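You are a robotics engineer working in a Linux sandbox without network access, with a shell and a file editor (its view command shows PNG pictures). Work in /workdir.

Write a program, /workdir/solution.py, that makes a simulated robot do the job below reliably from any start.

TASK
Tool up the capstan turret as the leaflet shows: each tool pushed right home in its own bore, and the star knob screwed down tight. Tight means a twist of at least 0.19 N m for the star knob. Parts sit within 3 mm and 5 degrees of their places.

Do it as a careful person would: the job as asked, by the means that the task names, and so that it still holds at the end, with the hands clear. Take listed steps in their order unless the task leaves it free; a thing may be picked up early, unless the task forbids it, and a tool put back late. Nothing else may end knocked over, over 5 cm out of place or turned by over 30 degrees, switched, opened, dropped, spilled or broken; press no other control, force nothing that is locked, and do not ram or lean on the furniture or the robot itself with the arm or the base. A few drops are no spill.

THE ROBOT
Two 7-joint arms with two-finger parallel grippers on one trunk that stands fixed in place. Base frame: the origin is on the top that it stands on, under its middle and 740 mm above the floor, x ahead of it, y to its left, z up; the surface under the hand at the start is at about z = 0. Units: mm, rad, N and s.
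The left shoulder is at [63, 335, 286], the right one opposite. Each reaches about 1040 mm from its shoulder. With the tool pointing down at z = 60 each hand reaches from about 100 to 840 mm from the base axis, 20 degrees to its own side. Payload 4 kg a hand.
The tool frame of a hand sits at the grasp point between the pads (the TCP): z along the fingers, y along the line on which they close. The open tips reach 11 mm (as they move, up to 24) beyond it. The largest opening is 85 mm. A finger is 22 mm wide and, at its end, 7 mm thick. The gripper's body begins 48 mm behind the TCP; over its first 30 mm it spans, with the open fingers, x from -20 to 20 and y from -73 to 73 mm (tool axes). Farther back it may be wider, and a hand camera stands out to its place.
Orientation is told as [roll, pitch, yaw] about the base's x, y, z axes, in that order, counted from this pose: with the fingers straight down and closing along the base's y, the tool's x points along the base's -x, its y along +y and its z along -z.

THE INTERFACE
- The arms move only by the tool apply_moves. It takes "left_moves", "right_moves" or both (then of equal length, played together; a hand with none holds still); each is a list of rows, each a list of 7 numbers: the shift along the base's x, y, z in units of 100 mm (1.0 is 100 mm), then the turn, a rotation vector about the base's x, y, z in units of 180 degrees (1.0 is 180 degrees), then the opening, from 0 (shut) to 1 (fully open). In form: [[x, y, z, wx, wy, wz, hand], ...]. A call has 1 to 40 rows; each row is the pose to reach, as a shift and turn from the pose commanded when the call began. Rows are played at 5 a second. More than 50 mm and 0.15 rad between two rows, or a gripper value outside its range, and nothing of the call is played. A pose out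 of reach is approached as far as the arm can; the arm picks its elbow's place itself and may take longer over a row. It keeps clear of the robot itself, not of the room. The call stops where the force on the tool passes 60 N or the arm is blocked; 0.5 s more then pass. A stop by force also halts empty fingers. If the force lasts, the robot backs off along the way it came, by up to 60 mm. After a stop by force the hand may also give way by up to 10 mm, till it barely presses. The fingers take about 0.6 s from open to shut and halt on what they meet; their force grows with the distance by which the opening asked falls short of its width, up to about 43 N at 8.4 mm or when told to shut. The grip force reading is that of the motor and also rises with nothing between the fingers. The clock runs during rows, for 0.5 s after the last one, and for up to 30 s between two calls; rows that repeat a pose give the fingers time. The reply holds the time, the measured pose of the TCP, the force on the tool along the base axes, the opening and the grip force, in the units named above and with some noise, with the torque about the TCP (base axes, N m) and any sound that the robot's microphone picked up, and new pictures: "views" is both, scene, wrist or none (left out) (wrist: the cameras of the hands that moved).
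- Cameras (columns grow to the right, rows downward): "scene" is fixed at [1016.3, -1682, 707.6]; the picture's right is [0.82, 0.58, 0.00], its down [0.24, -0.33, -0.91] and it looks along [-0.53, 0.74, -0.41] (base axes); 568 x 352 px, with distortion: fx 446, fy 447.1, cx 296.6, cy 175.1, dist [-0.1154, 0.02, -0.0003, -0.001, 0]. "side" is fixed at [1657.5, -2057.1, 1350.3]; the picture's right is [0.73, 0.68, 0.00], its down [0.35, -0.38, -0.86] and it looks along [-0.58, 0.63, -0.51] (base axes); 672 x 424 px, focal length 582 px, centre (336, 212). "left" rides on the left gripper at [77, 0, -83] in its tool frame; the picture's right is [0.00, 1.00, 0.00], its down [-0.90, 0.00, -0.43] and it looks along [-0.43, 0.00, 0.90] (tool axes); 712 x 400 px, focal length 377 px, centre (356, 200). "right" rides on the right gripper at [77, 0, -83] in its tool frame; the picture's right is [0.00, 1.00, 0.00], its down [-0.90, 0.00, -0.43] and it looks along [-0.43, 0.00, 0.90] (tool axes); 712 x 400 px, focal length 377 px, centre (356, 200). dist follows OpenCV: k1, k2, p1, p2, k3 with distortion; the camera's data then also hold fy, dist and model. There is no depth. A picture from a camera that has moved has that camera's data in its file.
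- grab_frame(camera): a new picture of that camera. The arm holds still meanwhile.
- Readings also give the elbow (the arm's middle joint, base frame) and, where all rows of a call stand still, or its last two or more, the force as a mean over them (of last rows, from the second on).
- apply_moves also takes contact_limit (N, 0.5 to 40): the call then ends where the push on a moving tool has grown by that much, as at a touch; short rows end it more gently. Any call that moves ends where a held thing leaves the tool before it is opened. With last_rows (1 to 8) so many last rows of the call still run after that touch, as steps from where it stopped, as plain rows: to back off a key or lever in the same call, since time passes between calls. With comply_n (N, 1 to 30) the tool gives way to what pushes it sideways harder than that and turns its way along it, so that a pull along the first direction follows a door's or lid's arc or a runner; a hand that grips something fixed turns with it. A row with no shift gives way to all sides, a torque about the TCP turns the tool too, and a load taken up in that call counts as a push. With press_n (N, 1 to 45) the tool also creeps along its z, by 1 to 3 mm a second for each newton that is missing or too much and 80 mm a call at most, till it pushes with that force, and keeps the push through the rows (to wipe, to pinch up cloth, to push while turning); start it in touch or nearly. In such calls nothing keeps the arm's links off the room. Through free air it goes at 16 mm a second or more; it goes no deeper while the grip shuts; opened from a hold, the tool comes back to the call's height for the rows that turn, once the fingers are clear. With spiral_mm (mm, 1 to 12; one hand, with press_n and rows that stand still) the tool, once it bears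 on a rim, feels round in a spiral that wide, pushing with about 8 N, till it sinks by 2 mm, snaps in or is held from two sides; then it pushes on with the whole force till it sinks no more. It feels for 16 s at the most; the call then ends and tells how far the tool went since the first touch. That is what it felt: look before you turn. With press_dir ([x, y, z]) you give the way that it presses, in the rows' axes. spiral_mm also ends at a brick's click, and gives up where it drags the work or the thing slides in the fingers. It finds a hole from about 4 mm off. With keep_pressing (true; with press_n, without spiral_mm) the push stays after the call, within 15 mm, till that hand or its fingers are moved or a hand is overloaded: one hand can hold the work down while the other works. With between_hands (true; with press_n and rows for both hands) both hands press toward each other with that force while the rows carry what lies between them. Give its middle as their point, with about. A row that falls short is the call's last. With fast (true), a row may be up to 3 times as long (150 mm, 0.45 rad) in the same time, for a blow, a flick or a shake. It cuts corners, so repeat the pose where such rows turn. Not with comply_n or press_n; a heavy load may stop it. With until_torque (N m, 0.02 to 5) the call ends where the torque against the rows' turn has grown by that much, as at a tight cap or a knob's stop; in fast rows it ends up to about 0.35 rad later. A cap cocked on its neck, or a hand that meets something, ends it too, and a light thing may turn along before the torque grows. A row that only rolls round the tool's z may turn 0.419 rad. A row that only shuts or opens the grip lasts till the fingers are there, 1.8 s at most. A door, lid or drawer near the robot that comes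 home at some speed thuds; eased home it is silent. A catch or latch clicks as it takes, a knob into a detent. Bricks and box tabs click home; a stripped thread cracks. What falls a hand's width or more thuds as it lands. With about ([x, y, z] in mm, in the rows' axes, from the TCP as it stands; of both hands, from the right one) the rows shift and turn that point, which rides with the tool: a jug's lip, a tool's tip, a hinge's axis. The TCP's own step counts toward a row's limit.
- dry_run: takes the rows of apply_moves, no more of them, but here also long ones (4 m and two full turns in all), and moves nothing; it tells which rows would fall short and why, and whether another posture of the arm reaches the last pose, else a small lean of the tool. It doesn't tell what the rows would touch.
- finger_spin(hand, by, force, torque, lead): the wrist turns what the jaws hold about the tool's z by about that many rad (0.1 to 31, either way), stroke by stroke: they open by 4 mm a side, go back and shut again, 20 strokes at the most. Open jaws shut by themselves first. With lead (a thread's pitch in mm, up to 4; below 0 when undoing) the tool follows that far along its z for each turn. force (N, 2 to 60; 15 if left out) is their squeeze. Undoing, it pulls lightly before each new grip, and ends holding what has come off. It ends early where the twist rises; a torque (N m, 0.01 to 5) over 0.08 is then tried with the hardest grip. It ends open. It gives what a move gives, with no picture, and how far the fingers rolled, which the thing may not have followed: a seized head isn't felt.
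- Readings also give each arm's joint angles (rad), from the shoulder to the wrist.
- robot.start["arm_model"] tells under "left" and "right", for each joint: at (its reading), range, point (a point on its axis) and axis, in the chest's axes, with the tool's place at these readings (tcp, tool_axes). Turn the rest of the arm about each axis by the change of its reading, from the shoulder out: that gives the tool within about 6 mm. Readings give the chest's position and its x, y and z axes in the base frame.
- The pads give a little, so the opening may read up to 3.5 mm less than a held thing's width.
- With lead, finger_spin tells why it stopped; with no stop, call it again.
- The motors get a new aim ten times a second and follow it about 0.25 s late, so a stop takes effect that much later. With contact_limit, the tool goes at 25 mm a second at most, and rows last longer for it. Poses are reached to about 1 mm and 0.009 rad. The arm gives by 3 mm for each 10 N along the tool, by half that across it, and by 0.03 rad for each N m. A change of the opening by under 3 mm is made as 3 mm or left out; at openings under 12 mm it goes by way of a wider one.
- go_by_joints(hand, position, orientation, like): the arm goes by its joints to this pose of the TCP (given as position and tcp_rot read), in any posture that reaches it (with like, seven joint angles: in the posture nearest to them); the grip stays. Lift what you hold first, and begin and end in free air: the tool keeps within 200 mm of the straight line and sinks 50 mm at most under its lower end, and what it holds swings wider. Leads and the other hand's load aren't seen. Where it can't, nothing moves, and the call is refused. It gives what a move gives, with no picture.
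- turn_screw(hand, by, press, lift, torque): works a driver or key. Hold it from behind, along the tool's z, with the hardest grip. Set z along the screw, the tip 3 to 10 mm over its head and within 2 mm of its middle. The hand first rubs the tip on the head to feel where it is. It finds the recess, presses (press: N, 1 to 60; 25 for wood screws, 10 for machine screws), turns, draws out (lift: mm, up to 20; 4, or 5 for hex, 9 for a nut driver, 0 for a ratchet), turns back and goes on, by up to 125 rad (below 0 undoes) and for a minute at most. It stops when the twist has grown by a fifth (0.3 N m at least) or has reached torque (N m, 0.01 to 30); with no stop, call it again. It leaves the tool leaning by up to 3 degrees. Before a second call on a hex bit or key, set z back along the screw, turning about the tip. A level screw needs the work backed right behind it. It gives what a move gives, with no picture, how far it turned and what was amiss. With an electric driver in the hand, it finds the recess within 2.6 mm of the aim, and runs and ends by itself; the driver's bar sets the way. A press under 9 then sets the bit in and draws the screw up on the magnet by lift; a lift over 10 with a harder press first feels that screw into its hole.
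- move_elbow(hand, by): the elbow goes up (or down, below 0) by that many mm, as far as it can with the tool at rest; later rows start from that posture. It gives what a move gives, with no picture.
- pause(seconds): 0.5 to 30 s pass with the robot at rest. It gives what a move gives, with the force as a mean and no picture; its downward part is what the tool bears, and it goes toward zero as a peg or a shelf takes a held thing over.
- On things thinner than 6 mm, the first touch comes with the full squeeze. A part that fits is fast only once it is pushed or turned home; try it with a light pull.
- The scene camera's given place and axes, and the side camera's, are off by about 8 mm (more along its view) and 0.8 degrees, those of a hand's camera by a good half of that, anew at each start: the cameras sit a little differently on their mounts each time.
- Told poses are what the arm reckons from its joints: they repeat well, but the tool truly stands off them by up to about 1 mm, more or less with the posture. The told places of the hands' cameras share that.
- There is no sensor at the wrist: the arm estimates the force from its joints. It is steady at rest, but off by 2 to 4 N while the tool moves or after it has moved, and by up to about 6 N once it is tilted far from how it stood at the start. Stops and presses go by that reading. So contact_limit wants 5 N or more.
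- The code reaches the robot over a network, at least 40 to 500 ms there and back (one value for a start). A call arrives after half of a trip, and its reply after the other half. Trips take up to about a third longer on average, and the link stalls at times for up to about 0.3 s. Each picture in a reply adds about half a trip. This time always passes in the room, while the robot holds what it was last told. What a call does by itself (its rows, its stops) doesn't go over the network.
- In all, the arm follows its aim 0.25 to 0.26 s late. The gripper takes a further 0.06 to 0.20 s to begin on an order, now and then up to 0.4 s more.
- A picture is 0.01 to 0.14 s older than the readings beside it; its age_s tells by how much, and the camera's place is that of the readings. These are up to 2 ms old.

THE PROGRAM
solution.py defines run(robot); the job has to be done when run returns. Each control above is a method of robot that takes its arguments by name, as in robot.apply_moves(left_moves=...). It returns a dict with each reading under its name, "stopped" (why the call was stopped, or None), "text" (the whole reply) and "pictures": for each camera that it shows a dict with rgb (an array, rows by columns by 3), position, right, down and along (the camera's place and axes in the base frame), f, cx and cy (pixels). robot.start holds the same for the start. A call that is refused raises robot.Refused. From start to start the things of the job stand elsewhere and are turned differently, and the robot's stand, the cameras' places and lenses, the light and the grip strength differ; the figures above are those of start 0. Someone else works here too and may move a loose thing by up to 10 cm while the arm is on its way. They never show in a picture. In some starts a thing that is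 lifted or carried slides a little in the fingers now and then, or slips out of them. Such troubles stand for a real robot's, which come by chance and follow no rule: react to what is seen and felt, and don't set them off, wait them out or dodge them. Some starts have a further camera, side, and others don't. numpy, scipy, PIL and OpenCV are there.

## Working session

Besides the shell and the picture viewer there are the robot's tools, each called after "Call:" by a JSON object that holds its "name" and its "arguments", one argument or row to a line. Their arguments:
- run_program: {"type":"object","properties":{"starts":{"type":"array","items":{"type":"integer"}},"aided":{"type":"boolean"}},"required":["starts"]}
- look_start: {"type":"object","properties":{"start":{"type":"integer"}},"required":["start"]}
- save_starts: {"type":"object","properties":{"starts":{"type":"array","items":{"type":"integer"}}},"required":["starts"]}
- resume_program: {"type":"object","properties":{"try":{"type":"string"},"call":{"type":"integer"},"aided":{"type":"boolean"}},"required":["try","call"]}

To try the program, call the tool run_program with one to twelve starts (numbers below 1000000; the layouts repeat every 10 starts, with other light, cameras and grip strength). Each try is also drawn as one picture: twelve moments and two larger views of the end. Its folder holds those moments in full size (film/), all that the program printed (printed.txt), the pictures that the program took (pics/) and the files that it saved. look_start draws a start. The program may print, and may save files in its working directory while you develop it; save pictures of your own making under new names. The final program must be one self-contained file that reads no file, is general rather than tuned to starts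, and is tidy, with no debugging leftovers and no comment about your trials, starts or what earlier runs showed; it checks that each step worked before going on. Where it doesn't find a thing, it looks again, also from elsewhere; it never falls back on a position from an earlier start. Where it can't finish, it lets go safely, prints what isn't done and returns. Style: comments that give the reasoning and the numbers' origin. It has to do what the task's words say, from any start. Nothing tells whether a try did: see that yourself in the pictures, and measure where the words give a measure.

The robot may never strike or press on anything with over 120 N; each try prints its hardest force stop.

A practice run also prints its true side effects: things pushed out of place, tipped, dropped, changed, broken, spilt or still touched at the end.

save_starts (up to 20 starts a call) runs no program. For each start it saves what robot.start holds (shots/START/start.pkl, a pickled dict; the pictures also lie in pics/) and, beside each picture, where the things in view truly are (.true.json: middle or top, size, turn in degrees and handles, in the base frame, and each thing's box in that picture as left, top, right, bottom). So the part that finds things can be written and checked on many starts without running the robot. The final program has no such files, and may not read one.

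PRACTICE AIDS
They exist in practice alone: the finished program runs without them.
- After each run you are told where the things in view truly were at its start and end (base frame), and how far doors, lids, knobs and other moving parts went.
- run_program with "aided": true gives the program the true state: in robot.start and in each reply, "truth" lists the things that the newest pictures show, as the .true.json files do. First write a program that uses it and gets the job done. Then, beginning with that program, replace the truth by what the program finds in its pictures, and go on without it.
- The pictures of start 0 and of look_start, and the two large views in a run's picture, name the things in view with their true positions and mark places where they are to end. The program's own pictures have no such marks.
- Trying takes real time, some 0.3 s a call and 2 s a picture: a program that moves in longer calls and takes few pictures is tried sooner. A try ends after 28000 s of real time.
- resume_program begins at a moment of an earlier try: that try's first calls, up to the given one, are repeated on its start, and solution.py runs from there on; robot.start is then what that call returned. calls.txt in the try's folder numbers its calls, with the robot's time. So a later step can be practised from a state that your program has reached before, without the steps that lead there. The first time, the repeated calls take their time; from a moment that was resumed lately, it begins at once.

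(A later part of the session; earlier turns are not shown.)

```bash
cd /workdir && cat src/g_scout.py
```

```text
# -------------------------------------------------------------------- looking

# The part of the bench that the right hand reaches: from x, to x, from y, to y.
REACH = (-20, 520, -1170, 230)
# Loose things on a board stand up to 53 mm high, and may not be where they were.
CLUTTER_TOP = 55.0
CLUTTER = Box(pose(), (-2000, -2000, 0), (2000, 2000, CLUTTER_TOP))
SEEN, SURE = 0.3, 0.42  # scores of a part that may be there, and of one that is


def bench_spots(step, x_from=REACH[0]):
    return grid(np.arange(x_from, REACH[1], step), np.arange(*REACH[2:], step), 0)


def settled(name, frame, boards):
    """A part that is measured to lie nearly flat on the bench or a board does so exactly."""
    if name == KNOB and frame[2, 2] < 0:
        return settled(name, frame @ FLIP, boards) @ FLIP
    rest = resting(name, frame[None, :3, 3], boards)[0]
    rest[2] = min(rest[2] + np.array([-BOARD_TOP, 0, BOARD_TOP]), key=lambda z: abs(z - frame[2, 3]))
    axis = frame[:3, 0 if name in TOOLS else 2]
    spin = np.cross(axis, unit(axis * [1, 1, 0]) if name in TOOLS else Z)
    if np.linalg.norm(spin) < 0.022 and abs(rest[2] - frame[2, 3]) < 1.6:
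        return pose(rest, turn(spin) @ frame[:3, :3])
    return frame


class Scout:
    """Looks with the right hand's camera and keeps what is known of the bench."""

    def __init__(self, robot, arm, other):
        self.robot, self.arm, self.other = robot, arm, other
        self.camera = Camera(robot.start["pictures"][arm.side])
        self.turret, self.leaflets, self.boards = None, [], []
        self.loose, self.mounted = {}, {}  # frames in the base frame, and in the turret's
        self.last_seen, self.overview, self.turret_sure = {}, [], True
        self.lookouts, self.brink = lookouts(), None

    def screens(self):
        """What stands high enough to hide a part from above."""
        return [self.arm.column, self.other.column, *TRUNK[:3], *map(leaflet_solid, self.leaflets)]

    def solids(self, without=()):
        solids = [BENCH, *TRUNK, *self.other.solids(), *map(leaflet_solid, self.leaflets)]
        solids += [Box(board, (*np.negative(BOARD_HALF), 0), (*BOARD_HALF, BOARD_TOP)) for board in self.boards]
        frames = dict(self.loose)
        if self.turret is not None and TURRET not in without:
            solids += turret_solids(self.turret)
            frames |= {name: self.turret @ frame for name, frame in self.mounted.items()}
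        return solids + [solid for name, frame in frames.items() if name not in without
                         for solid in part_solids(name, frame)]

    def mounted_solids(self, but=None):
        """The parts on the turret, but for one that is at this point."""
        frames = {name: self.turret @ frame for name, frame in self.mounted.items()}
        return [solid for name, frame in frames.items() for solid in part_solids(name, frame)
                if but is None or np.linalg.norm(middle(name, frame) - but) > 33]

    def shoot(self):
        data = self.robot.grab_frame(camera=self.arm.side)["pictures"][self.arm.side]
        return Picture(data, self.camera, self.screens())

    def go(self, hands, costs):
        """Bring the open hand to the best of these poses that it can get to."""
        solids, balls = self.solids() + [CLUTTER], hand_balls(OPEN)
        cost, q = self.arm.rate(hands[:, None], solids, balls, 20)
        cost += costs + 0.25 * np.abs(q - self.arm.joints) @ [1, 1, 1, 1, 1, 1, 0.4]
        for i in np.argsort(cost)[:25]:
            if np.isfinite(cost[i]) and self.arm.travel(q[i], hands[i], solids, balls):
                return i
        raise Trouble("the hand finds no place to look from")

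    def sweep(self, cells, want, most):
        """Yield pictures from above, each of as many wanted cells as can be."""
        eyes = self.lookouts @ LENS
        local = place(inverse(eyes), cells)
        seen = self.camera.shows(self.camera.pixels(local), 30) & (np.linalg.norm(local, axis=-1) < 600)
        seen &= in_sight(eyes[:, None, :3, 3], cells, self.screens())
        seen[~np.isfinite(self.arm.model.postures(self.lookouts)[1].min(1))] = False
        for _ in range(most):
            gain = seen @ want
            i = self.go(self.lookouts, -8 * gain / gain.max())
            want = np.where(seen[i], want / 20, want)
            seen[i] = False
            yield self.shoot()

    def view(self, target, distance, earlier=(), side=0 * Z, turned=False):
        """A close picture, from another side than the earlier ones. A steep one
        is best, for the bench glares at a slant."""
        hands = vantages(self.camera, target, distance)
        eyes = (hands @ LENS)[:, :3, 3]
        sides, others = unit(eyes - target), self.screens()
        if not turned and self.turret is not None:
            others += turret_solids(self.turret) + self.mounted_solids(target)
        costs = 6 * np.abs(sides[:, 2] - 0.9) - 3 * sides @ side
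        for offset in np.vstack([0 * Z, 30 * heading(np.arange(4) * np.pi / 2)]):
            costs += 3 * ~in_sight(eyes, target + offset + 20 * Z * turned, others)
        for picture in earlier:
            apart = np.linalg.norm(sides - unit(picture.told[:3, 3] - target), axis=1)
            costs += 6 * np.clip(1 - apart / 0.75, 0, 1)
            if turned:  # the mount shows only between pictures with the hand turned
                costs += 4 * np.clip(hands[:, :3, 1] @ picture.told[:3, 0], 0, 1)
        try:
            self.go(hands, costs)
        except Trouble:
            if distance > 400:
                raise
            return self.view(target, distance + 70, earlier, side, turned)
        return self.shoot()

    def survey(self):
        """Find the turret and all that lies about, and calibrate the camera."""
        cells = bench_spots(42, -80) + 20 * Z
        for count, picture in enumerate(self.sweep(cells, np.ones(len(cells)), 20), 1):
            self.overview.append(picture)
            if count >= 9 and self._find_turret():
                break
        else:
            raise Trouble("the turret is not to be found")
        self.boards = find_fixture(BOARD, self.overview, bench_spots(14, 100), 2)
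        self._find_leaflet()
        for picture in self.overview:
            picture.screen(self.screens())
        green = bench_spots(10)[self.bare(bench_spots(10))]
        self.brink = np.percentile(green[:, 0], 99), np.percentile(green[:, 1], 1)
        best = dict.fromkeys([*TOOLS, KNOB], SURE)
        for name in best:
            for picture in self.overview:
                score, frame = find_part(name, picture, self.spots(name), self.boards)
                if score > best[name]:
                    best[name], self.loose[name] = score, frame

    def _find_leaflet(self):
        spots = grid(np.arange(-120, 140, 10), np.arange(-1100, -100, 12), 0)
        self.leaflets = find_fixture(LEAFLET, self.overview, spots)

    def _find_turret(self):
        self._find_leaflet()
        for frame in find_fixture(TURRET, self.overview, bench_spots(10, 60)):
            self.turret, close = frame, []
            for _ in range(5):
                close.append(self.view(frame[:3, 3] + 70 * Z, 220, close, turned=True))
            self.turret, support = calibrate(self.camera, close, frame)
            self.overview += close
            if support > 0.55:
                return True
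        self.turret = None
        return False

    def spots(self, name, around=None, radius=135, wrong=()):
        """Where a loose part may lie: not in the turret, nor where another part lies."""
        spots = bench_spots(4)
        if around is not None:
            spots = spots[np.linalg.norm((spots - around)[:, :2], axis=1) < radius]
        taken = turret_solids(self.turret) + [Rod(at - 50 * Z, at + 50 * Z, 15) for at in wrong]
        if name == KNOB:  # any dark body passes for it at a glance
            taken += [solid for other, frame in self.loose.items() if other != KNOB
                      for solid in part_solids(other, frame)[:2]]
        return spots[np.min([solid.distance(spots + 22 * Z) for solid in taken], 0) > 3]

    def room(self, name, around):
        """Where the middle of a fallen part may be: up to the turret's top, and in nothing else."""
        steps = np.arange(-130, 131, 4)
        spots = grid(steps, steps, np.arange(8, 120, 4)) + around * [1, 1, 0]
        over = np.min([solid.distance(spots * [1, 1, 0]) for solid in turret_solids(self.turret)], 0) < 25
        spots = spots[over | (spots[:, 2] < 50)]
        return spots[np.min([solid.distance(spots) for solid in self.solids([name])], 0) > 4]

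    def search(self, name, around, wrong):
        """Look all over the bench for a part, first about where it last was. Returns the likeliest place."""
        cells = bench_spots(42) + 20 * Z
        want = np.ones(len(cells))
        if around is not None:
            want += 30 * np.exp(-(np.linalg.norm(cells - around, axis=1) / 130) ** 2)
        best = 0, None
        for picture in self.sweep(cells, want, 14):
            best = best_of([best, find_part(name, picture, self.spots(name, wrong=wrong), self.boards)])
            if best[0] > SURE + 0.05:
                break
        if best[0] < SEEN / 2:
            raise Trouble(f"the {name} is not to be found")
        return middle(name, best[1])

    def notice(self, picture, around, without):
        """Keep track of the other loose parts that a close picture shows."""
        for name in [*TOOLS, KNOB]:
            if name != without and name not in self.mounted:
                score, frame = find_part(name, picture, self.spots(name, around), self.boards)
                known = self.loose.get(name)
                if score > SURE + 0.05 and (known is None or np.linalg.norm(
                        middle(name, frame) - middle(name, known)) > 6):
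                    self.loose[name] = frame

    def study(self, name, around):
        """A part near this point, from two close pictures that agree on it. None if they don't show it."""
        taken, last = [], None
        for _ in range(4):
            # The knurler's wheels show how it has rolled, but only from the front.
            known = self.loose.get(name)
            side = known[:3, 0] if name == KNURLER and known is not None else 0 * Z
            taken.append(self.view(around, 250 if known is None else 190, taken[-2:], side))
            self.notice(taken[-1], around, name)
            score, frame = find_part(name, taken[-1], self.spots(name, around), self.boards)
            if score > SEEN - 0.05:
                self.loose[name], around = frame, middle(name, frame)
                if last is not None:
                    score, frame = fit_part(name, frame, [last, taken[-1]], closely=True)
                    if score > SURE:
                        return frame
                last = taken[-1]
            if len(taken) > 1:
                score, frame = find_fallen(name, taken[-2:], self.room(name, around), self.past_turret)
                if score > SURE:
                    return frame
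                if score > SEEN:
                    self.loose[name], around = frame, middle(name, frame)
                elif last is None and len(taken) > 2:
                    break
        return None

    def locate(self, name):
        """Find out just how a loose part lies: where it was last seen, else anywhere."""
        around, wrong = self.last_seen.pop(name, None), []
        if name in self.loose:
            around = middle(name, self.loose[name])
        elif around is not None:  # it has fallen from there
            around[2] = HEX_TOP if np.linalg.norm((around - self.turret[:3, 3])[:2]) < HEX_FLAT else 25
        for attempt in range(4):
            if attempt or around is None:
                around = self.search(name, around, wrong[1:])
            frame = self.study(name, around)
            if frame is not None:
                self.loose[name] = settled(name, frame, self.boards)
                return
            self.loose.pop(name, None)
            wrong.append(around)
        raise Trouble(f"the {name} can't be made out")

    def caught(self, name):
        """Whether a part that was taken for loose sits in its bore or on the stud. It then counts as mounted."""
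        frame = inverse(self.turret) @ self.loose[name]
        if name == KNOB:
            there = np.linalg.norm(frame[:2, 3]) < 2.5 and frame[2, 3] > HEX_TOP - 3 and frame[2, 2] > 0.995
        else:
            end = place(inverse(seat(pose(), name)) @ frame, -SHANK_LENGTH * X[None])[0]
            there = -SHANK_LENGTH - 3 < end[0] < 0 and np.linalg.norm(end[1:]) < 4
        if there:
            self.mounted[name] = frame
            del self.loose[name]
        return there

    def refit_turret(self):
        """Find the turret anew after it has moved: near its last place, else anywhere."""
        cells, steps = bench_spots(42) + 20 * Z, np.arange(-39, 40, 3)
        for _ in range(3):
            known, close = self.turret, []
            for _ in range(3):
                close.append(self.view(known[:3, 3] + 70 * Z, 250, close, turned=True))
                turns = known @ pose(axes=about(Z, np.radians(np.arange(-24, 25, 2))))
                start = snap(TURRET, turns, grid(steps, steps, 0), close[-2:])[0]
                self.turret = fit(TURRET, start, close[-2:], LEVEL).frame
                if len(close) > 1 and self.turret_in(close[-2:]).support > 0.55:
                    self.turret_sure = True
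                    return close[-2:]
            want = 1 + 30 * np.exp(-(np.linalg.norm(cells - known[:3, 3], axis=1) / 150) ** 2)
            self.turret = [*find_fixture(TURRET, list(self.sweep(cells, want, 5)), bench_spots(10, 60)), known][0]
        raise Trouble("the turret can't be made out")

    def peril(self, points):
        """How bad it is to lose a part over these points. Near the bench's front edge and right
        end it may roll off; next to tall things the fingers may not get at it."""
        inland = np.minimum(self.brink[0] - points[..., 0], points[..., 1] - self.brink[1])
        low = points * [1, 1, 0] + 20 * Z
        room = np.min([solid.distance(low) for solid in self.screens() + turret_solids(self.turret)], 0)
        return 150 * np.clip(1 - inland / 160, 0, 9) ** 2 + 80 * np.clip(1 - room / 70, 0, 1)

    def bare(self, points):
        """Whether the overview shows the green of the bench at these points."""
        samples = [picture.sample("bench", points) for picture in self.overview]
        return np.max([value * shown for value, shown in samples], 0) > 0.5

    def free_spots(self, name, keep_off):
        """Where a part can be laid down: flat all round for 90 mm, in case it
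        rolls, clear of all else, and at a distance that suits the arm."""
        spots = bench_spots(25)
        reach = np.linalg.norm((spots - self.arm.model.shoulder)[:, :2], axis=1)
        spots = resting(name, spots[(reach > 270) & (reach < 650)], self.boards)
        others = self.solids([name])[1:] + [Rod(at - 50 * Z, at + 200 * Z, 130) for at in keep_off]
        gap = np.min([solid.distance(spots * [1, 1, 0] + 30 * Z) for solid in others
                      if solid.centre[2] > BOARD_TOP], 0)
        for radius in (90, 65, 45):
            around = spots[:, None] + np.vstack([r * heading(np.arange(12) * np.pi / 6) for r in (radius / 2, radius)])
            floor = resting(KNOB, around.reshape(-1, 3), self.boards).reshape(around.shape)
            flat = ((floor[..., 2] == 0) & self.bare(floor)).all(1)
            if radius < 50:  # the boards come last: they have ribs
                flat |= (floor[..., 2] > 0).all(1)
            fine = np.flatnonzero(flat & (gap > radius + 20))
            if len(fine) >= 5:
                break
        return spots[fine[::len(fine) // 30 + 1]]

    def held_part(self, name, grasp, picture):
        """Where a part sits in the hand. It may have slid in the plane of the pads."""
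        hand, half = self.arm.pose, width_of(name) / 2

        def keep(_, points, pixels):  # the pads hide its flanks, and what lies behind them
            x, y, _ = place(grasp, points).T
            inside = ((pixels > 4) & (pixels < self.camera.size - 4)).all(-1)
            return inside & ((x > 13) | (np.abs(y) < half - 5))

        pads = pose((finger_tip(2 * half) - 10) * Z)
        tips = pads @ pose(axes=about(Y, np.radians(np.arange(-20, 21, 2.5)))) @ inverse(pads)
        steps = np.arange(-9, 9.1, 1.5)
        starts = [hand @ grasp, *snap(name, hand @ tips @ grasp, grid(steps, 0, steps) @ hand[:3, :3].T, [picture], 2, keep)]
        spread = [3, 3, 3, 0.05, 0.05, 0.05] if name == KNOB else [3, 1, 3, 0.1 * (name == KNURLER), 0.05, 0.02]
        fits = [fit(name, start, [picture], spread, (1.5, 1, 0.6, 0.4), keep) for start in starts]
        best = fits[np.argmax([f.support for f in fits] + np.array([0.03, 0, 0]))]
        return Fit(inverse(hand) @ best.frame, best.support, best.matches)

    def turret_in(self, pictures, held=None, grasp=None):
        """The turret near its known frame, past the tools in it and what the hand holds."""
        hiding = self.mounted_solids()
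        if held:
            hiding += part_solids(held, self.arm.pose @ grasp)

        def keep(picture, points, pixels):
            free = in_sight(picture.frame()[:3, 3], place(self.turret, points), hiding, np.arange(4, 200, 6))
            return free & picture.shows(pixels) & (pixels[:, 1] < 0.58 * self.camera.size[1] if held else True)

        return fit(TURRET, self.turret, pictures, [3, 3, 0.7, 0, 0, 0.03], (4, 2, 1, 0.6), keep)

    def mounted_part(self, name, pictures):
        """A part at or near its place on the turret: (score from 0 to 1, its frame in the turret's)."""
        if name == KNOB:
            starts = self.turret @ pose(HEX_TOP * Z, about(Z, np.radians(np.arange(0, 60, 4))))
            shifts, spread = grid(0, 0, np.arange(0, 13)), [1, 1, 3, 0.01, 0.01, 0.1]
        else:
            rolls = np.radians(np.arange(0, 180, 6) if name == KNURLER else [0])
            starts = seat(self.turret, name) @ pose(axes=about(X, rolls))
            shifts = np.outer(np.arange(0, SHANK_LENGTH), starts[0, :3, 0])
            spread = [3, 0.7, 0.7, 0.1 * (name == KNURLER), 0.01, 0.01]
        start = snap(name, starts, shifts, pictures)[0]
        found = fit(name, start, pictures, spread, (1.5, 1, 0.7), self.past_turret(start))
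        return found.support, inverse(self.turret) @ found.frame

    def past_turret(self, frame):
        """Tells which edges of a part at this frame aren't hidden by the turret or the other parts on it."""
        hiding = turret_solids(self.turret) + self.mounted_solids(but=frame[:3, 3])

        def keep(picture, points, pixels):
            return in_sight(picture.frame()[:3, 3], place(frame, points), hiding, RAY_STEPS) & picture.shows(pixels)

        return keep
```

```bash
cd /workdir && cat src/j_job.py
```

```text
# -------------------------------------------------------------------- the job

HOME = 1.5  # mm that a part may be seen off its place; 3 are allowed
WHEELS_LEVEL = np.radians(3)  # 5 degrees are allowed
TIGHT = 0.7  # N m: the knob is then at its stop, well over the 0.19 asked; the reading is good to 0.1
LEFT_OVER = 34.0  # mm that the turret may end from where it stood; 50 are allowed


class Job(Hands):
    def __init__(self, robot):
        super().__init__(robot)
        self.origin = None  # where the turret stood
        self.done = set()

    def retry(self, step, tries):
        """Run a step till it works. Returns whether it did."""
        for _ in range(tries):
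            try:
                if not self.scout.turret_sure:
                    self.scout.refit_turret()
                step()
                return True
            except Trouble as why:
                print(f"{why}; trying again")
            for _ in range(3):
                try:
                    self.recover()
                    break
                except Trouble as why:
                    print(f"{why}; trying again")
        return False

    def prepare(self):
        """Park the left hand, out of the right one's way, and look around."""
        park = pose([450, 450, 330], FINGERS_DOWN)
        q, cost = self.other.model.postures(park)
        self.other.travel(q[cost.argmin()], park, [BENCH, *TRUNK, *self.arm.solids()], hand_balls(OPEN))
        self.scout.survey()
        self.origin = self.scout.turret[:3, 3]

    # The turret isn't fixed, and may stand so close to the arm's own base that the
    # hand can't get at all its bores. It is then drawn out, and pushed back at the end.

    def sweeps(self, shift, solids):
        """Whether the turret would meet one of the solids if it went so far and a little farther."""
        turret, edge = self.scout.turret, np.vstack([rim(*SLIDE[:3], z, 12)[0] for z in (8, 20)])
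        way = between(turret, shifted(turret, shift + 10 * unit(shift)), 10, 1)
        return clearance(solids, way, np.pad(edge, ((0, 0), (0, 1)))).min() < 8

    def room_wanted(self):
        """The least shift of the turret after which the hand gets at all of it, or None."""
        scout, arm = self.scout, self.arm
        fixed = scout.solids([TURRET, *scout.loose])

        def roomy(turret):
            return all(accessible(arm, name, turret, fixed + turret_solids(turret)) for name in [*TOOLS, KNOB])

        if roomy(scout.turret):
            return None
        out = unit((scout.turret[:3, 3] - arm.model.shoulder) * [1, 1, 0])
        for distance in range(20, 161, 20):
            for way in about(Z, np.array([0, -0.4, 0.4])) @ out:
                shift = way * (distance + 10)  # it comes to stand within 10 mm of the aim
                corners = place(scout.turret, grid(SLIDE[:2], [-SLIDE[2], SLIDE[2]], 0)) + shift
                if (not self.sweeps(shift, fixed[1:]) and scout.bare(corners).any()
                        and roomy(shifted(scout.turret, way * distance))):
                    return shift
        return None

    def make_room(self):
        scout, arm = self.scout, self.arm
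        for _ in range(3):
            shift = self.room_wanted()
            if shift is None:
                return
            self.keep_off = [scout.turret[:3, 3] + shift]
            for name in list(scout.loose):
                if self.sweeps(shift, part_solids(name, scout.loose[name])):
                    scout.locate(name)
                    self.move_aside(name)
            plan = self.begin(lambda: plan_haul(arm, scout.turret, shift, scout.solids([TURRET])))
            if plan is None:
                raise Trouble("the fingers find no way behind the turret")
            scout.turret_sure = False
            arm.grip(FORK)
            if arm.move(plan.path[3], 5, contact_limit=TOUCH + 3):
                raise Trouble("the fingers met something behind the turret")
            arm.move(plan.path[4], 4, contact_limit=40)
            scout.turret = shifted(scout.turret, (difference(plan.path[3], arm.pose)[0] - 6 * unit(shift)) * [1, 1, 0])
            arm.move(shifted(arm.aim, -20 * unit(shift)))
            arm.aim = arm.pose
            self.rise()
            arm.grip(OPEN)
            scout.refit_turret()

    def put_back(self):
        """Push the turret back by its own tools. Each is pushed along its bore, so it stays
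        home; the two that point most nearly the right way make up any direction."""
        scout, arm = self.scout, self.arm
        for _ in range(4):
            offset = (scout.turret[:3, 3] - self.origin) * [1, 1, 0]
            if np.linalg.norm(offset) < LEFT_OVER + 9 or len(self.done) <= len(TOOLS):
                return
            back = offset - LEFT_OVER * unit(offset)
            names = sorted(TOOLS, key=lambda name: -seat(scout.turret, name)[:3, 0] @ back)[:2]
            shares = np.linalg.solve(np.transpose([seat(scout.turret, name)[:2, 0] for name in names]), back[:2])
            name, start = names[shares.argmax()], seat(scout.turret, names[shares.argmax()])
            shift = -start[:3, 0] * shares.max()
            self.take_hold(name, shifted(scout.turret @ scout.mounted[name], shift), with_turret=True)
            scout.turret_sure, before = False, arm.pose
            arm.move(shifted(arm.aim, shift + GIVE * unit(shift)), 3, contact_limit=30)
            scout.turret = shifted(scout.turret, difference(before, arm.pose)[0] * [1, 1, 0])
            arm.move(arm.pose)  # takes the load off before the fingers open
            self.let_go()
            scout.refit_turret()

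    def fetch(self, name, goals):
        """Grip a part for these goals, by way of a better place if need be.
        False if it turns out to have stayed in its place on the turret."""
        scout = self.scout
        for _ in range(4):
            scout.locate(name)
            if scout.caught(name):
                return False
            if self.pick(name, goals):
                return True
            if not accessible(self.arm, name, scout.turret, scout.solids([name])):
                crowded = goals.frames[0] @ pose(60 * X)
            elif self.move_aside(name):
                continue
            else:
                crowded = scout.loose[name]
            apart = {other: np.linalg.norm((frame - crowded)[:2, 3]) for other, frame in scout.loose.items()
                     if other != name}
            other = min(apart, key=apart.get, default=None)
            if other is None or apart[other] > 150:
                break
            scout.locate(other)
            self.move_aside(other)
        raise Trouble(f"no grasp brings the {name} to its place")

    def aim_at(self, goal):
        """Look at the held part and the turret in one picture, so that the errors of
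        camera and arm drop out. Returns where a goal on the turret is seen."""
        scout, picture = self.scout, self.scout.shoot()
        self.watch(picture)
        found = scout.turret_in([picture], self.held, self.grasp)
        if len(found.matches[0].points) < 45:  # the camera looks past it
            return goal
        if found.support < IN_VIEW:
            scout.turret_sure = False
            raise Trouble("the turret is not where it was")
        return found.frame @ inverse(scout.turret) @ goal

    def gap(self, goal):
        """How far the held tool is, along its axis, from this frame."""
        return (inverse(goal) @ self.arm.pose @ self.grasp)[0, 3]

    def advance(self, goal, gap, step, force):
        """Push the held tool along its bore, to this gap or till the force has grown so much."""
        self.arm.move(shifted(self.arm.aim, goal[:3, 0] * (gap - self.gap(goal))), step, contact_limit=force)

    def insert(self, name):
        """Bring the held tool before its bore and push it in."""
        arm, goal = self.arm, self.carry(bore_goals(self.scout.turret, name)).goal

        def hand(gap):
            return goal @ pose(gap * X) @ inverse(self.grasp)

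        goal = self.aim_at(goal)
        arm.settle(hand(SHANK_LENGTH + 4))
        self.advance(goal, 18, 1.5, TOUCH + 1)
        for width in (2.5, 4):
            if self.gap(goal) > 22:  # on the rim, or wedged at the mouth
                arm.move(arm.aim, rest=2, press_n=10, spiral_mm=width, press_dir=(-goal[:3, 0]).tolist())
        if self.gap(goal) > 22:
            arm.move(hand(SHANK_LENGTH + READY))
            self.scout.turret_sure = False
            raise Trouble(f"the {name} did not find its bore")
        self.scout.mounted[name] = inverse(self.scout.turret) @ goal
        self.push_home(goal)

    def push_home(self, goal):
        """Push the held tool in till its shoulder bears. The last mm go slowly, for
        a stop comes 0.25 s late and the turret slides at about 16 N."""
        if self.gap(goal) > 4:
            self.advance(goal, 3, 3, TOUCH + 4)
        self.advance(goal, -4, 0.6, TOUCH + 2)
        self.let_go()

    def offsets(self, name):
        """How far a part stands off its place, and the slant of the knurler's wheels."""
        if name == KNOB:
            return self.scout.mounted[name][2, 3] - HEX_TOP, 0
        off = inverse(seat(pose(), name)) @ self.scout.mounted[name]
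        return off[0, 3], wrap(np.arctan2(off[2, 1], off[1, 1]), np.pi) * (name == KNURLER)

    def inspect(self, name):
        """Look at a part on the turret from two sides, and return its offsets."""
        scout, pictures = self.scout, []
        frame = scout.turret @ scout.mounted[name]
        for _ in range(2):  # the knurler's wheels and the knob's height show best at a slant
            side = frame[:3, 0] * (2 if name in (KNURLER, KNOB) else 0.5)
            pictures.append(scout.view(middle(name, frame), 180, pictures, side, turned=name == KNOB))
        found = scout.turret_in(pictures)
        if found.support < IN_VIEW:
            scout.turret_sure = False
            raise Trouble("the turret is not where it was")
        scout.turret = found.frame
        support, scout.mounted[name] = scout.mounted_part(name, pictures)
        if support < IN_VIEW:
            del scout.mounted[name]
            scout.last_seen[name] = frame[:3, 3]
            raise Trouble(f"the {name} is not in its place")
        return self.offsets(name)

    def fit_tool(self, name):
        scout = self.scout
        if name not in scout.mounted and self.fetch(name, bore_goals(scout.turret, name)):
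            self.insert(name)
        for _ in range(6):
            gap, slant = self.inspect(name)
            if gap < HOME and abs(slant) < WHEELS_LEVEL:
                self.done.add(name)
                return
            turned = scout.turret @ scout.mounted[name] @ pose(axes=about(X, -np.clip(slant, -0.7, 0.7)))
            home = turned @ pose(-gap * X)
            self.take_hold(name, home)
            self.arm.move(turned @ inverse(self.grasp), 6)
            self.push_home(home)
        raise Trouble(f"the {name} does not go home")

    def fit_tools(self):
        scout, failures = self.scout, dict.fromkeys(TOOLS, 0)
        while todo := [name for name in TOOLS if name not in self.done and failures[name] < 7]:
            # One that was lost goes first, then those next to the turret: they may be in the others' way.
            name = min(todo, key=lambda name: (name not in scout.last_seen, failures[name], np.linalg.norm(
                scout.loose.get(name, pose(1e4 * Z))[:3, 3] - scout.turret[:3, 3])))
            failures[name] += not self.retry(lambda: self.fit_tool(name), 1)

    def set_knob(self):
        """Bring the held knob over the stud and lower it till it is felt to sit there."""
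        scout, arm = self.scout, self.arm
        goal = self.carry(stud_goals(scout.turret)).goal

        def hand(height):
            return shifted(goal, (STUD_TOP - HEX_TOP + height) * Z) @ inverse(self.grasp)

        goal = self.aim_at(goal)
        arm.settle(hand(5))
        arm.move(hand(-4), 1, contact_limit=TOUCH - 1)
        scout.mounted[KNOB] = inverse(scout.turret) @ goal

    def spin(self):
        """Run the held knob down its thread: 5 turns, of which a call makes about 2."""
        arm = self.arm
        for _ in range(4):
            if "twist" in arm.call("finger_spin", hand=arm.side, by=25, force=20, torque=0.3, lead=THREAD_PITCH)["text"]:
                break
        self.let_go()

    def tighten(self):
        """Turn the knob on in small steps. Returns whether the wrist has felt it come tight."""
        arm = self.arm
        knob, rest = arm.aim @ self.grasp, arm.reading("wrist_torque")[2]
        for angle in np.arange(0.01, 0.35, 0.01):
            arm.move(knob @ pose(axes=about(Z, -angle)) @ inverse(self.grasp), rest=1)
            twist = arm.reading("wrist_torque")[2] - rest
            if twist > TIGHT:
                break
        # The arm gives by 0.03 rad for each N m: take that back before the fingers open.
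        arm.move(knob @ pose(axes=about(Z, 0.03 * twist - angle)) @ inverse(self.grasp))
        self.let_go()
        return twist > TIGHT

    def fit_knob(self):
        scout = self.scout
        if KNOB not in scout.mounted and self.fetch(KNOB, stud_goals(scout.turret)):
            self.set_knob()
            self.spin()
        for _ in range(5):
            gap, _ = self.inspect(KNOB)
            self.take_hold(KNOB, scout.turret @ scout.mounted[KNOB] @ pose(axes=about(Z, -0.35)))
            if gap > HOME:
                self.spin()
            elif self.tighten():
                self.done.add(KNOB)
                return
        raise Trouble("the star knob does not come tight")

    def look_over(self):
        """See that all still holds; this also takes the hand well clear."""
        scout = self.scout
        pictures = scout.refit_turret()
        for name in self.done & set(TOOLS):
            support, frame = scout.mounted_part(name, pictures)
            if support < IN_VIEW - 0.1 or (inverse(seat(pose(), name)) @ frame)[0, 3] > HOME + 0.5:
                self.done.remove(name)
                self.retry(lambda: self.fit_tool(name), 2)
        scout.view(scout.turret[:3, 3] + 70 * Z, 330, turned=True)

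    def work(self):
        if self.retry(self.prepare, 2):
            self.retry(self.make_room, 4)
            self.fit_tools()
            self.retry(self.fit_knob, 6)
            self.retry(self.put_back, 3)
            self.retry(self.look_over, 2)


def run(robot):
    job = Job(robot)
    job.work()
    missing = [name for name in [*TOOLS, KNOB] if name not in job.done]
    print("not done: " + ", ".join(missing) if missing else "all six tools are home and the star knob is tight")
```

```bash
cd /workdir && cat src/f_vision.py
```

```text
# --------------------------------------------------------------------- vision
# Each thing is first found roughly by its colours, then fitted by its edges.

RAY_STEPS = (0.6, 1.5, 3, 6, 10, 15, 22, 30, 40, 55, 70)  # where a line of sight is tested for what hides it


def rim(x0, x1, half, z, step):
    """Points round a level rectangle, with the directions of its sides."""
    return polygon(np.array([(x0, -half, z), (x1, -half, z), (x1, half, z), (x0, half, z)]), step)


def polygon(corners, step):
    sides = [segment(a, b, step) for a, b in zip(corners, np.roll(corners, -1, axis=0))]
    return np.concatenate(sides, 1)


def segment(a, b, step):
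    n = max(int(np.linalg.norm(b - a) / step), 1)
    return np.stack([a + (b - a) * (np.arange(n)[:, None] + 0.5) / n, np.tile(unit(b - a), (n, 1))])


def leaflet_face(across, up):
    return grid(0, across, up) @ about(Y, -LEAFLET_LEAN).T + LEAFLET_FOOT * Z


def patches(name):
    """What a thing looks like from above: (kind of surface, weight, points in its frame)."""
    ring = heading(np.arange(12) * np.pi / 6)
    if name == TURRET:
        return [("light", 2, np.vstack([ring * 44, ring[::2] * 20]) + HEX_TOP * Z),
                ("grey", 2, rim(SLIDE[0] + 7, SLIDE[1] - 7, SLIDE[2] - 7, SLIDE[3], 30)[0]),
                ("ground", 2, rim(SLIDE[0] - 16, SLIDE[1] + 16, SLIDE[2] + 16, 12, 30)[0])]
    if name == BOARD:
        x, y = BOARD_HALF
        return [("wood", 1, rim(12 - x, x - 12, y - 12, BOARD_TOP, 40)[0]),
                ("bench", 1, rim(-12 - x, x + 12, y + 12, 3, 40)[0])]
    if name == LEAFLET:
        across, sides = np.linspace(-1, 1, 9) * (LEAFLET_HALF - 14), np.array([-1, 1])
        return [("light", 1, leaflet_face(across, [12, 60])), ("bench", 1, grid(14, across, 0)),
                ("light", 1, leaflet_face(sides * (LEAFLET_HALF - 14), [12, 50, 90])),
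                ("ground", 1, leaflet_face(sides * (LEAFLET_HALF + 14), [12, 50, 90]))]
    if name == KNOB:
        return [("dark", 2, np.vstack([ring * 18, ring[::2] * 8]) + KNOB_TOP * Z),
                ("ground", 2, ring * 31 + 19 * Z)]
    if name == OVERTURNED:
        return [("brass", 1, ring * 9 + KNOB_TOP * Z), ("grey", 1.5, ring * 18 + (KNOB_TOP - STAR_FOOT) * Z),
                ("ground", 1.5, ring * 31 + 7 * Z)]
    tool = TOOLS[name]
    r, back = tool.radius, np.array([(0, -0.5, 0.87), Z, (0, 0.5, 0.87)])

    def top(places, radius):
        return (grid(places, 0, 0)[:, None] + radius * back).reshape(-1, 3)

    return [(tool.colour, 3, np.vstack([top([6, 9, 12], r), grid(9, [-0.8 * r, 0.8 * r], 0.6 * r)])),
            ("dark" if tool.colour == "white" else "plain", 1, top([19, 23, 27], r)),
            ("light", 2, top([-24, -19, -14], SHANK_R)),
            ("ground", 1, np.vstack([grid([-25, -18], [-14, 14], 0), grid(-37, [-4, 4], 0)])),
            ("ground", 1, grid([5, 12, 27], [-1.2 * r - 3, 1.2 * r + 3], 0))]


def likeness(name, frames, pictures, fallen=False):
    """From 0 to 1, how well the colours agree with the thing at each of these
    frames. What has fallen may have anything round it."""
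    if name in TOOLS:  # its colours are the same however it has rolled
        frames = along(frames[..., :3, 3], frames[..., :3, 0])
    elif name == KNOB and (frames[..., 2, 2] < 0).all():
        name, frames = OVERTURNED, frames @ FLIP
    score = weights = 0
    for kind, weight, local in patches(name):
        if fallen and kind == "ground":
            continue
        points = place(frames, local)
        samples = [picture.sample(kind, points) for picture in pictures]
        looks = sum(shown for _, shown in samples)
        # What no picture shows counts against it, but less than a wrong colour.
        mean = (sum(value * shown for value, shown in samples) + 0.03) / (looks + 0.1)
        score, weights = score + weight * np.log(mean.mean(-1) + 0.02), weights + weight
    return np.exp(score / weights)


def turned_outline(pieces, rims, eye):
    """The contours of pieces turned about the x axis, and their rims at (s, r)."""
    facing, off = np.arctan2(eye[2], eye[1]), np.hypot(eye[1], eye[2])

    def around(angle):
        return np.roll(heading(facing + angle), 1, axis=-1)

    lines = []
    for s0, r0, s1, r1 in pieces:
        graze = np.arccos(np.clip((r0 + (r1 - r0) / (s1 - s0) * (eye[0] - s0)) / off, -1, 1))
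        lines += [segment(s0 * X + r0 * side, s1 * X + r1 * side, 2) for side in around([graze, -graze])]
    for s, r in rims:
        angles = np.linspace(-np.pi, np.pi, int(2 * r), endpoint=False)
        lines.append(np.stack([s * X + r * around(angles), around(angles + np.pi / 2)]))
    return np.concatenate(lines, 1)


def unhidden(lines, pieces, eye):
    """The edge points that these turned pieces don't hide."""
    rays = lines[0] + unit(eye - lines[0]) * np.array(RAY_STEPS)[:, None, None]
    s, radius = np.reshape(pieces, (-1, 2)).T
    inside = np.hypot(rays[..., 1], rays[..., 2]) < np.interp(rays[..., 0], s, radius, 0, 0) - 0.05
    return lines[:, ~inside.any(0)]


def tool_outline(name, eye):
    """The rims at the shank's end and the shoulder show behind their chamfers."""
    tool, end, shoulder = TOOLS[name], 0.7 - SHANK_LENGTH, 0.5
    r, band = tool.radius, tool.radius + BAND_PROUD
    pieces = [(end, SHANK_R, shoulder, SHANK_R), (shoulder, r, BAND[0], r), (BAND[0], band, BAND[1], band),
              (BAND[1], r, tool.body, r), *tool.nose]
    rims = [(end, SHANK_R), (shoulder, r), (BAND[0], band), (BAND[1], band), (tool.body, r)]
    lines = [turned_outline(pieces, rims, eye)]
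    for middle in np.outer([-1, 1], WHEEL_OFFSET * Y) if name == KNURLER else []:
        wheel = unhidden(turned_outline([WHEEL], [WHEEL[:2], WHEEL[2:]], eye - middle), [WHEEL], eye - middle)
        lines.append(wheel + [[middle], [0 * X]])
    return unhidden(np.concatenate(lines, 1), pieces, eye)


def knob_outline(eye):
    """The contour of the star's rounded side, and the rim of the flat face that shows."""
    angles = np.arange(72) * np.pi / 36
    star = (STAR_MEAN - STAR_WAVE * np.cos(6 * angles))[:, None] * heading(angles)
    outward = np.cross(unit(np.roll(star, -1, axis=0) - np.roll(star, 1, axis=0)), Z)
    # In section the side is half an ellipse; the contour is where the line of sight grazes it.
    sight = eye - star - STAR_MIDDLE * Z
    graze = unit(np.column_stack([np.abs(sight[:, 2]), -np.sign(sight[:, 2]) * (sight * outward).sum(1)]) * STAR_SIDE)
    out, up = ((graze - [1, 0]) * STAR_SIDE).T
    rings = [star + out[:, None] * heading(angles) + np.outer(STAR_MIDDLE + up, Z)]
    if abs(eye[2] - STAR_MIDDLE) > STAR_SIDE[1]:
        rings.append((star * STAR_TOP_SHARE + (KNOB_TOP if eye[2] > KNOB_TOP else STAR_FOOT) * Z)[::2])
    lines = np.concatenate([[ring, unit(np.roll(ring, -1, axis=0) - np.roll(ring, 1, axis=0))] for ring in rings], 1)
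    if eye[2] > 0:
        return lines
    # From below, the hub and its bore show. Rolling the coordinates lays its axis along x.
    hub, eye = [(0.4, HUB_R, STAR_FOOT, HUB_R)], np.roll(eye, 1)
    lines = [np.roll(lines, 1, -1), turned_outline(hub, [(0.4, HUB_R), (0.3, STUD_R + 0.3)], eye)]
    return np.roll(unhidden(np.concatenate(lines, 1), hub, eye), -1, -1)


def outline(name, eye):
    """Points on the edges of a thing that show from this eye, with the edges'
    directions, all in the thing's frame."""
    if name in TOOLS:
        return tool_outline(name, eye)
    if name == KNOB:
        return knob_outline(eye)
    if name == BOARD:
        points, tangents = rim(-BOARD_HALF[0], *BOARD_HALF, BOARD_TOP, 10)
        return np.stack([points, tangents])
    if name == LEAFLET:
        left, left_up, right, right_up = leaflet_face([-LEAFLET_HALF, LEAFLET_HALF], [0, 200])
        return np.concatenate([segment(a, b, 10) for a, b in ((left, left_up), (left, right), (right, right_up))], 1)
    corners = HEX_EDGE[0] / np.cos(np.pi / 6) * heading((np.arange(6) + 0.5) * np.pi / 3) + HEX_EDGE[1] * Z
    lines = np.concatenate([polygon(corners, 3), rim(*SLIDE, 12), rim(*PLATE, 12)], 1)
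    return lines[:, in_sight(eye, lines[0], turret_solids(pose()), RAY_STEPS)]


Match = namedtuple("Match", "picture points pixels normals clear")


def drawn(name, frame, picture, keep=None):
    """The edges of a thing as a picture should show them: points in the thing's
    frame, pixels and normals. keep(picture, points, pixels) tells which of them to use."""
    points, tangents = outline(name, place(inverse(frame), picture.frame()[None, :3, 3])[0])
    pixels = picture.pixels(place(frame, points))
    ahead = picture.pixels(place(frame, points + 0.1 * tangents)) - pixels + 1e-9
    use = keep(picture, points, pixels) if keep else picture.shows(pixels)
    return points[use], pixels[use], unit(ahead[use, ::-1] * [1, -1])


def snap(name, frames, shifts, pictures, count=1, keep=None):
    """Of these frames, each moved by all the shifts, those that lie best on the pictures' edges."""
    scores = np.zeros((len(frames), len(shifts)))
    for score, frame in zip(scores, frames):
        for picture in pictures:
            points, _, normals = (values[::2] for values in drawn(name, frame, picture, keep))
            pixels = picture.pixels(place(frame, points) + shifts[:, None])
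            score += picture.edginess(pixels, normals).sum(-1) / max(len(points), 20)
    return [shifted(frames[i], shifts[scores[i].argmax()]) for i in np.argsort(-scores.max(1))[:count]]


def match(name, frame, picture, reach, keep=None):
    """Pair the edges of a thing with those that the picture has within `reach` mm."""
    points, pixels, normals = drawn(name, frame, picture, keep)
    if not len(points):
        return Match(picture, points, pixels, normals, np.zeros(0))
    scale = picture.camera.f / np.linalg.norm(place(frame, points) - picture.frame()[:3, 3], axis=1).mean()
    offsets, clear = picture.edges(pixels, normals, max(reach * scale, 1.5))
    return Match(picture, points, pixels + offsets[:, None] * normals, normals, clear)


def misses(matches, frame, mount=None):
    """How many pixels each edge point of the thing lies off its partner."""
    return np.concatenate([((m.picture.pixels(place(frame, m.points), mount) - m.pixels) * m.normals).sum(-1)
                           for m in matches])


def solve(errors, weights, start, spread, tolerance):
    """The numbers that make the errors least, held to 0 +- spread. Errors
    beyond the tolerance count less and less."""
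    x = start / spread
    for _ in range(3):
        now = errors(x * spread)
        slopes = np.stack([errors((x + step) * spread) - now for step in 1e-3 * np.eye(len(x))]) / 1e-3
        weighted = slopes * weights / (1 + (now / tolerance) ** 2) / 2
        x = x - np.linalg.solve(weighted @ slopes.T + np.eye(len(x)), weighted @ now + x)
    return x * spread


Fit = namedtuple("Fit", "frame support matches")


def fit(name, frame, pictures, spread, reaches=(4, 3, 2, 1.2, 0.8), keep=None):
    """Move a thing until its edges lie on those of the pictures. spread: how
    far it may be off, along and about its own axes. The support is the share
    of its edges that is found, in the picture that agrees least."""
    x, spread = np.zeros(6), np.maximum(spread, 1e-6)
    for reach in reaches:
        matches = [match(name, nudged(frame, x), picture, reach, keep) for picture in pictures]
        clear = np.concatenate([m.clear for m in matches])
        x = solve(lambda x: misses(matches, nudged(frame, x)), clear, x, spread, max(reach, 0.7))
    frame = nudged(frame, x)
    if len(pictures) > 1:  # the arm stands up to 1 mm off its told pose, differently in each
        support = min(fit(name, frame, [picture], [0.3, 0.3, 0.3, 0, 0, 0], (1.2, 0.7), keep).support
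                      for picture in pictures)
    else:
        support = (clear / (1 + (misses(matches, frame) / 1.3) ** 4)).sum() / max(len(clear), 30)
    return Fit(frame, support, matches)


def guesses(name, pictures, spots, count, apart, fallen=False):
    """The frames, at these spots, at which the colours speak most for the thing."""
    kind, _, local = patches(name)[0]
    offset = local.mean(0) * [1, 1, 0] if name in TOOLS else 0 * Z
    if name not in (BOARD, LEAFLET):  # most spots fail at a glance
        glance = [np.prod(picture.sample(kind, spots + local.mean(0)[2] * Z), 0) for picture in pictures]
        spots = spots[(np.min(glance, 0) if fallen else np.sum(glance, 0)) > 0.35]
    if not len(spots):
        return []
    yaws = {BOARD: np.arange(0, 180, 6), LEAFLET: np.arange(-30, 31, 5),
            KNOB: [0], OVERTURNED: [0]}.get(name, np.arange(0, 360, 8))
    pitches = np.arange(-42, 43, 14) if fallen and name in TOOLS else [0]
    axes = (about(Z, np.radians(yaws))[:, None] @ about(Y, np.radians(pitches))).reshape(-1, 3, 3)

    def rate(spots, axes):
        frames = pose(spots[:, None] - axes @ offset, axes).reshape(-1, 4, 4)
        batches = np.array_split(frames, len(frames) // 5000 + 1)
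        return frames, np.concatenate([likeness(name, batch, pictures, fallen) for batch in batches])

    if len(pitches) > 1:  # a few attitudes sort out the spots
        spots = spots[np.argsort(-rate(spots, axes[3::28])[1].reshape(len(spots), -1).max(1))[:200]]
    (frames, score), best = rate(spots, axes), []
    while len(best) < count and score.max() > 0.3:
        frame = frames[score.argmax()]
        best.append((frame, score.max()))
        alike = (frames[:, :3, 0] @ frame[:3, 0] > 0.5) | (name == BOARD)
        score[alike & (np.linalg.norm(frames[:, :3, 3] - frame[:3, 3], axis=1) < apart)] = 0
    return best


LEVEL = np.array([20, 20, 0, 0, 0, 0.2])  # the spread of a thing that stands on the bench
FREE = np.array([20, 20, 15, 0.03, 0.03, 0.2])


def find_fixture(name, pictures, spots, count=1):
    """The turret, the leaflet or the boards, from overview pictures."""
    found = []
    for frame, _ in guesses(name, pictures, spots, count + 3, 150 if name == BOARD else 25):
        shares = [p.shows(p.pixels(place(frame, patches(name)[0][2]))).mean() for p in pictures]
        showing = [p for p, share in zip(pictures, shares) if share >= 0.5 * max(shares)]
        frame = fit(name, frame, showing, LEVEL, (12, 8, 5, 3, 2)).frame
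        score = likeness(name, frame, pictures)
        if name == TURRET:  # all grey, it has the same colours either way round
            score *= max(fit_turret(frame, picture).support for picture in showing) / 0.8
        found.append((score, frame))
    return [frame for score, frame in sorted(found, key=lambda f: -f[0])[:count] if score > 0.55]


def fit_turret(frame, picture, spread=FREE):
    """The turret in one close picture, from a frame that may be 15 mm off."""
    tries = frame @ pose(grid(np.arange(-15, 16, 3), np.arange(-15, 16, 3), 0))
    starts = [frame, tries[likeness(TURRET, tries, [picture]).argmax()]]
    return max((fit(TURRET, start, [picture], spread, (8, 6, 4, 2, 1, 0.6)) for start in starts),
               key=lambda f: f.support)


def calibrate(camera, pictures, turret):
    """Find the camera's mount and the turret's frame together, from close
    pictures of the turret. Returns that frame and the support of the worst picture."""
    fits = [fit_turret(turret, picture) for picture in pictures]
    matches = [f.matches[0] for f in fits if f.support > 0.5]
    if len(matches) < 3:
        return turret, 0
    # The mount is off by about 5 mm, twice that along the view, and half a degree.
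    x, spread = np.r_[np.zeros(6), camera.mount], np.r_[LEVEL + 1e-6, 5, 5, 10, 0.008, 0.008, 0.008]
    for tolerance in (30, 5, 2, 1):
        clear = np.concatenate([m.clear for m in matches])
        x = solve(lambda x: misses(matches, nudged(turret, x[:6]), x[6:]), clear / 4, x, spread, tolerance)
    camera.mount = x[6:]
    result = fit(TURRET, nudged(turret, x[:6]), [m.picture for m in matches], LEVEL, (1.5, 1))
    return result.frame, result.support


def resting(name, spots, boards):
    """The frames' origins of a part that lies above these spots, on the bench or on a board."""
    floor = np.zeros(len(spots))
    for board in boards:
        floor[(np.abs(place(inverse(board), spots)[:, :2]) < BOARD_HALF).all(1)] = BOARD_TOP
    return spots * [1, 1, 0] + np.outer(floor + (TOOLS[name].radius if name in TOOLS else 0), Z)


def attitudes(name, frame, closely):
    """Ways in which a loose part may lie about this frame. A tool may lean on a
    board's edge. The knob stands, or leans on its star by 0.63 rad or on something else."""
    centre = pose(middle(name, pose()))
    if name in TOOLS:
        pitches = np.radians([-14, -7, 0, 7, 14] if closely else [0])
        turns = about(Z, np.radians(np.arange(-12, 13, 3)))[:, None] @ about(Y, pitches)
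        return along(frame[:3, 3], frame[:3, 0]) @ centre @ pose(axes=turns.reshape(-1, 3, 3)) @ inverse(centre)
    ring = heading(np.arange(12) * np.pi / 6)
    tilts = turn(np.vstack([0 * X, 0.63 * ring, *[0.3 * ring[::2]] * closely]))
    turns = tilts[:, None] @ about(Z, np.radians(np.arange(0, 60, 12))) @ about(X, np.pi * (frame[2, 2] < 0))
    return pose(middle(name, frame), turns.reshape(-1, 3, 3)) @ inverse(centre)


def fit_part(name, frame, pictures, closely=False, keep=None):
    """A loose part near this frame: (score from 0 to 1, frame). Only pictures from two
    sides tell its height and its lean closely. With `keep`, it may lie on the turret."""
    steps = np.arange(-6, 6.1, 1.5)
    shifts = grid(steps, steps, np.arange(-6, 7, 2) if closely else 0)
    starts = snap(name, attitudes(name, frame, closely), shifts, pictures, 3)
    if name == KNURLER:
        rolls = pose(axes=about(X, np.radians(np.arange(0, 180, 8))))
        starts = [snap(name, start @ rolls, np.zeros((1, 3)), pictures)[0] for start in starts]
    spread = [5, 5, 5, 0.1, 0.1, 0.2] if name == KNOB else [5, 5, 4, 0.2 * (name == KNURLER), 0.1, 0.1]
    fits = [fit(name, start, pictures, spread, (2, 1.5, 1, 0.7), keep and keep(start)) for start in starts]
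    return best_of((f.support * likeness(name, f.frame, pictures, bool(keep)), f.frame) for f in fits)


def best_of(found):
    return max(found, key=lambda score_and_frame: score_and_frame[0], default=(0, None))


def part_guesses(name, *arguments):
    frames = [frame for frame, _ in guesses(name, *arguments)]
    return frames + [frame @ FLIP for frame, _ in (guesses(OVERTURNED, *arguments) if name == KNOB else [])]


def find_part(name, picture, spots, boards):
    """A part that lies flat above one of the spots, in one picture: (score from 0 to 1, frame)."""
    # At a board's edge it may lie on the board or beside it.
    spots = spots[picture.shows(picture.pixels(spots + 20 * Z))]
    asides = np.array([X, -X, Y, -Y]) * 16
    spots = np.unique(np.vstack([resting(name, spots + aside, boards) - aside for aside in asides]), axis=0)
    return best_of(fit_part(name, frame, [picture]) for frame in part_guesses(name, [picture], spots, 3, 20))


def find_fallen(name, pictures, spots, keep):
    """A part that may lean, or lie at any height, from two pictures: (score from 0 to 1, frame)."""
    rough = part_guesses(name, pictures, spots - middle(name, pose()) * Z, 4, 12, True)
    return best_of(fit_part(name, frame, pictures, True, keep) for frame in rough)
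```

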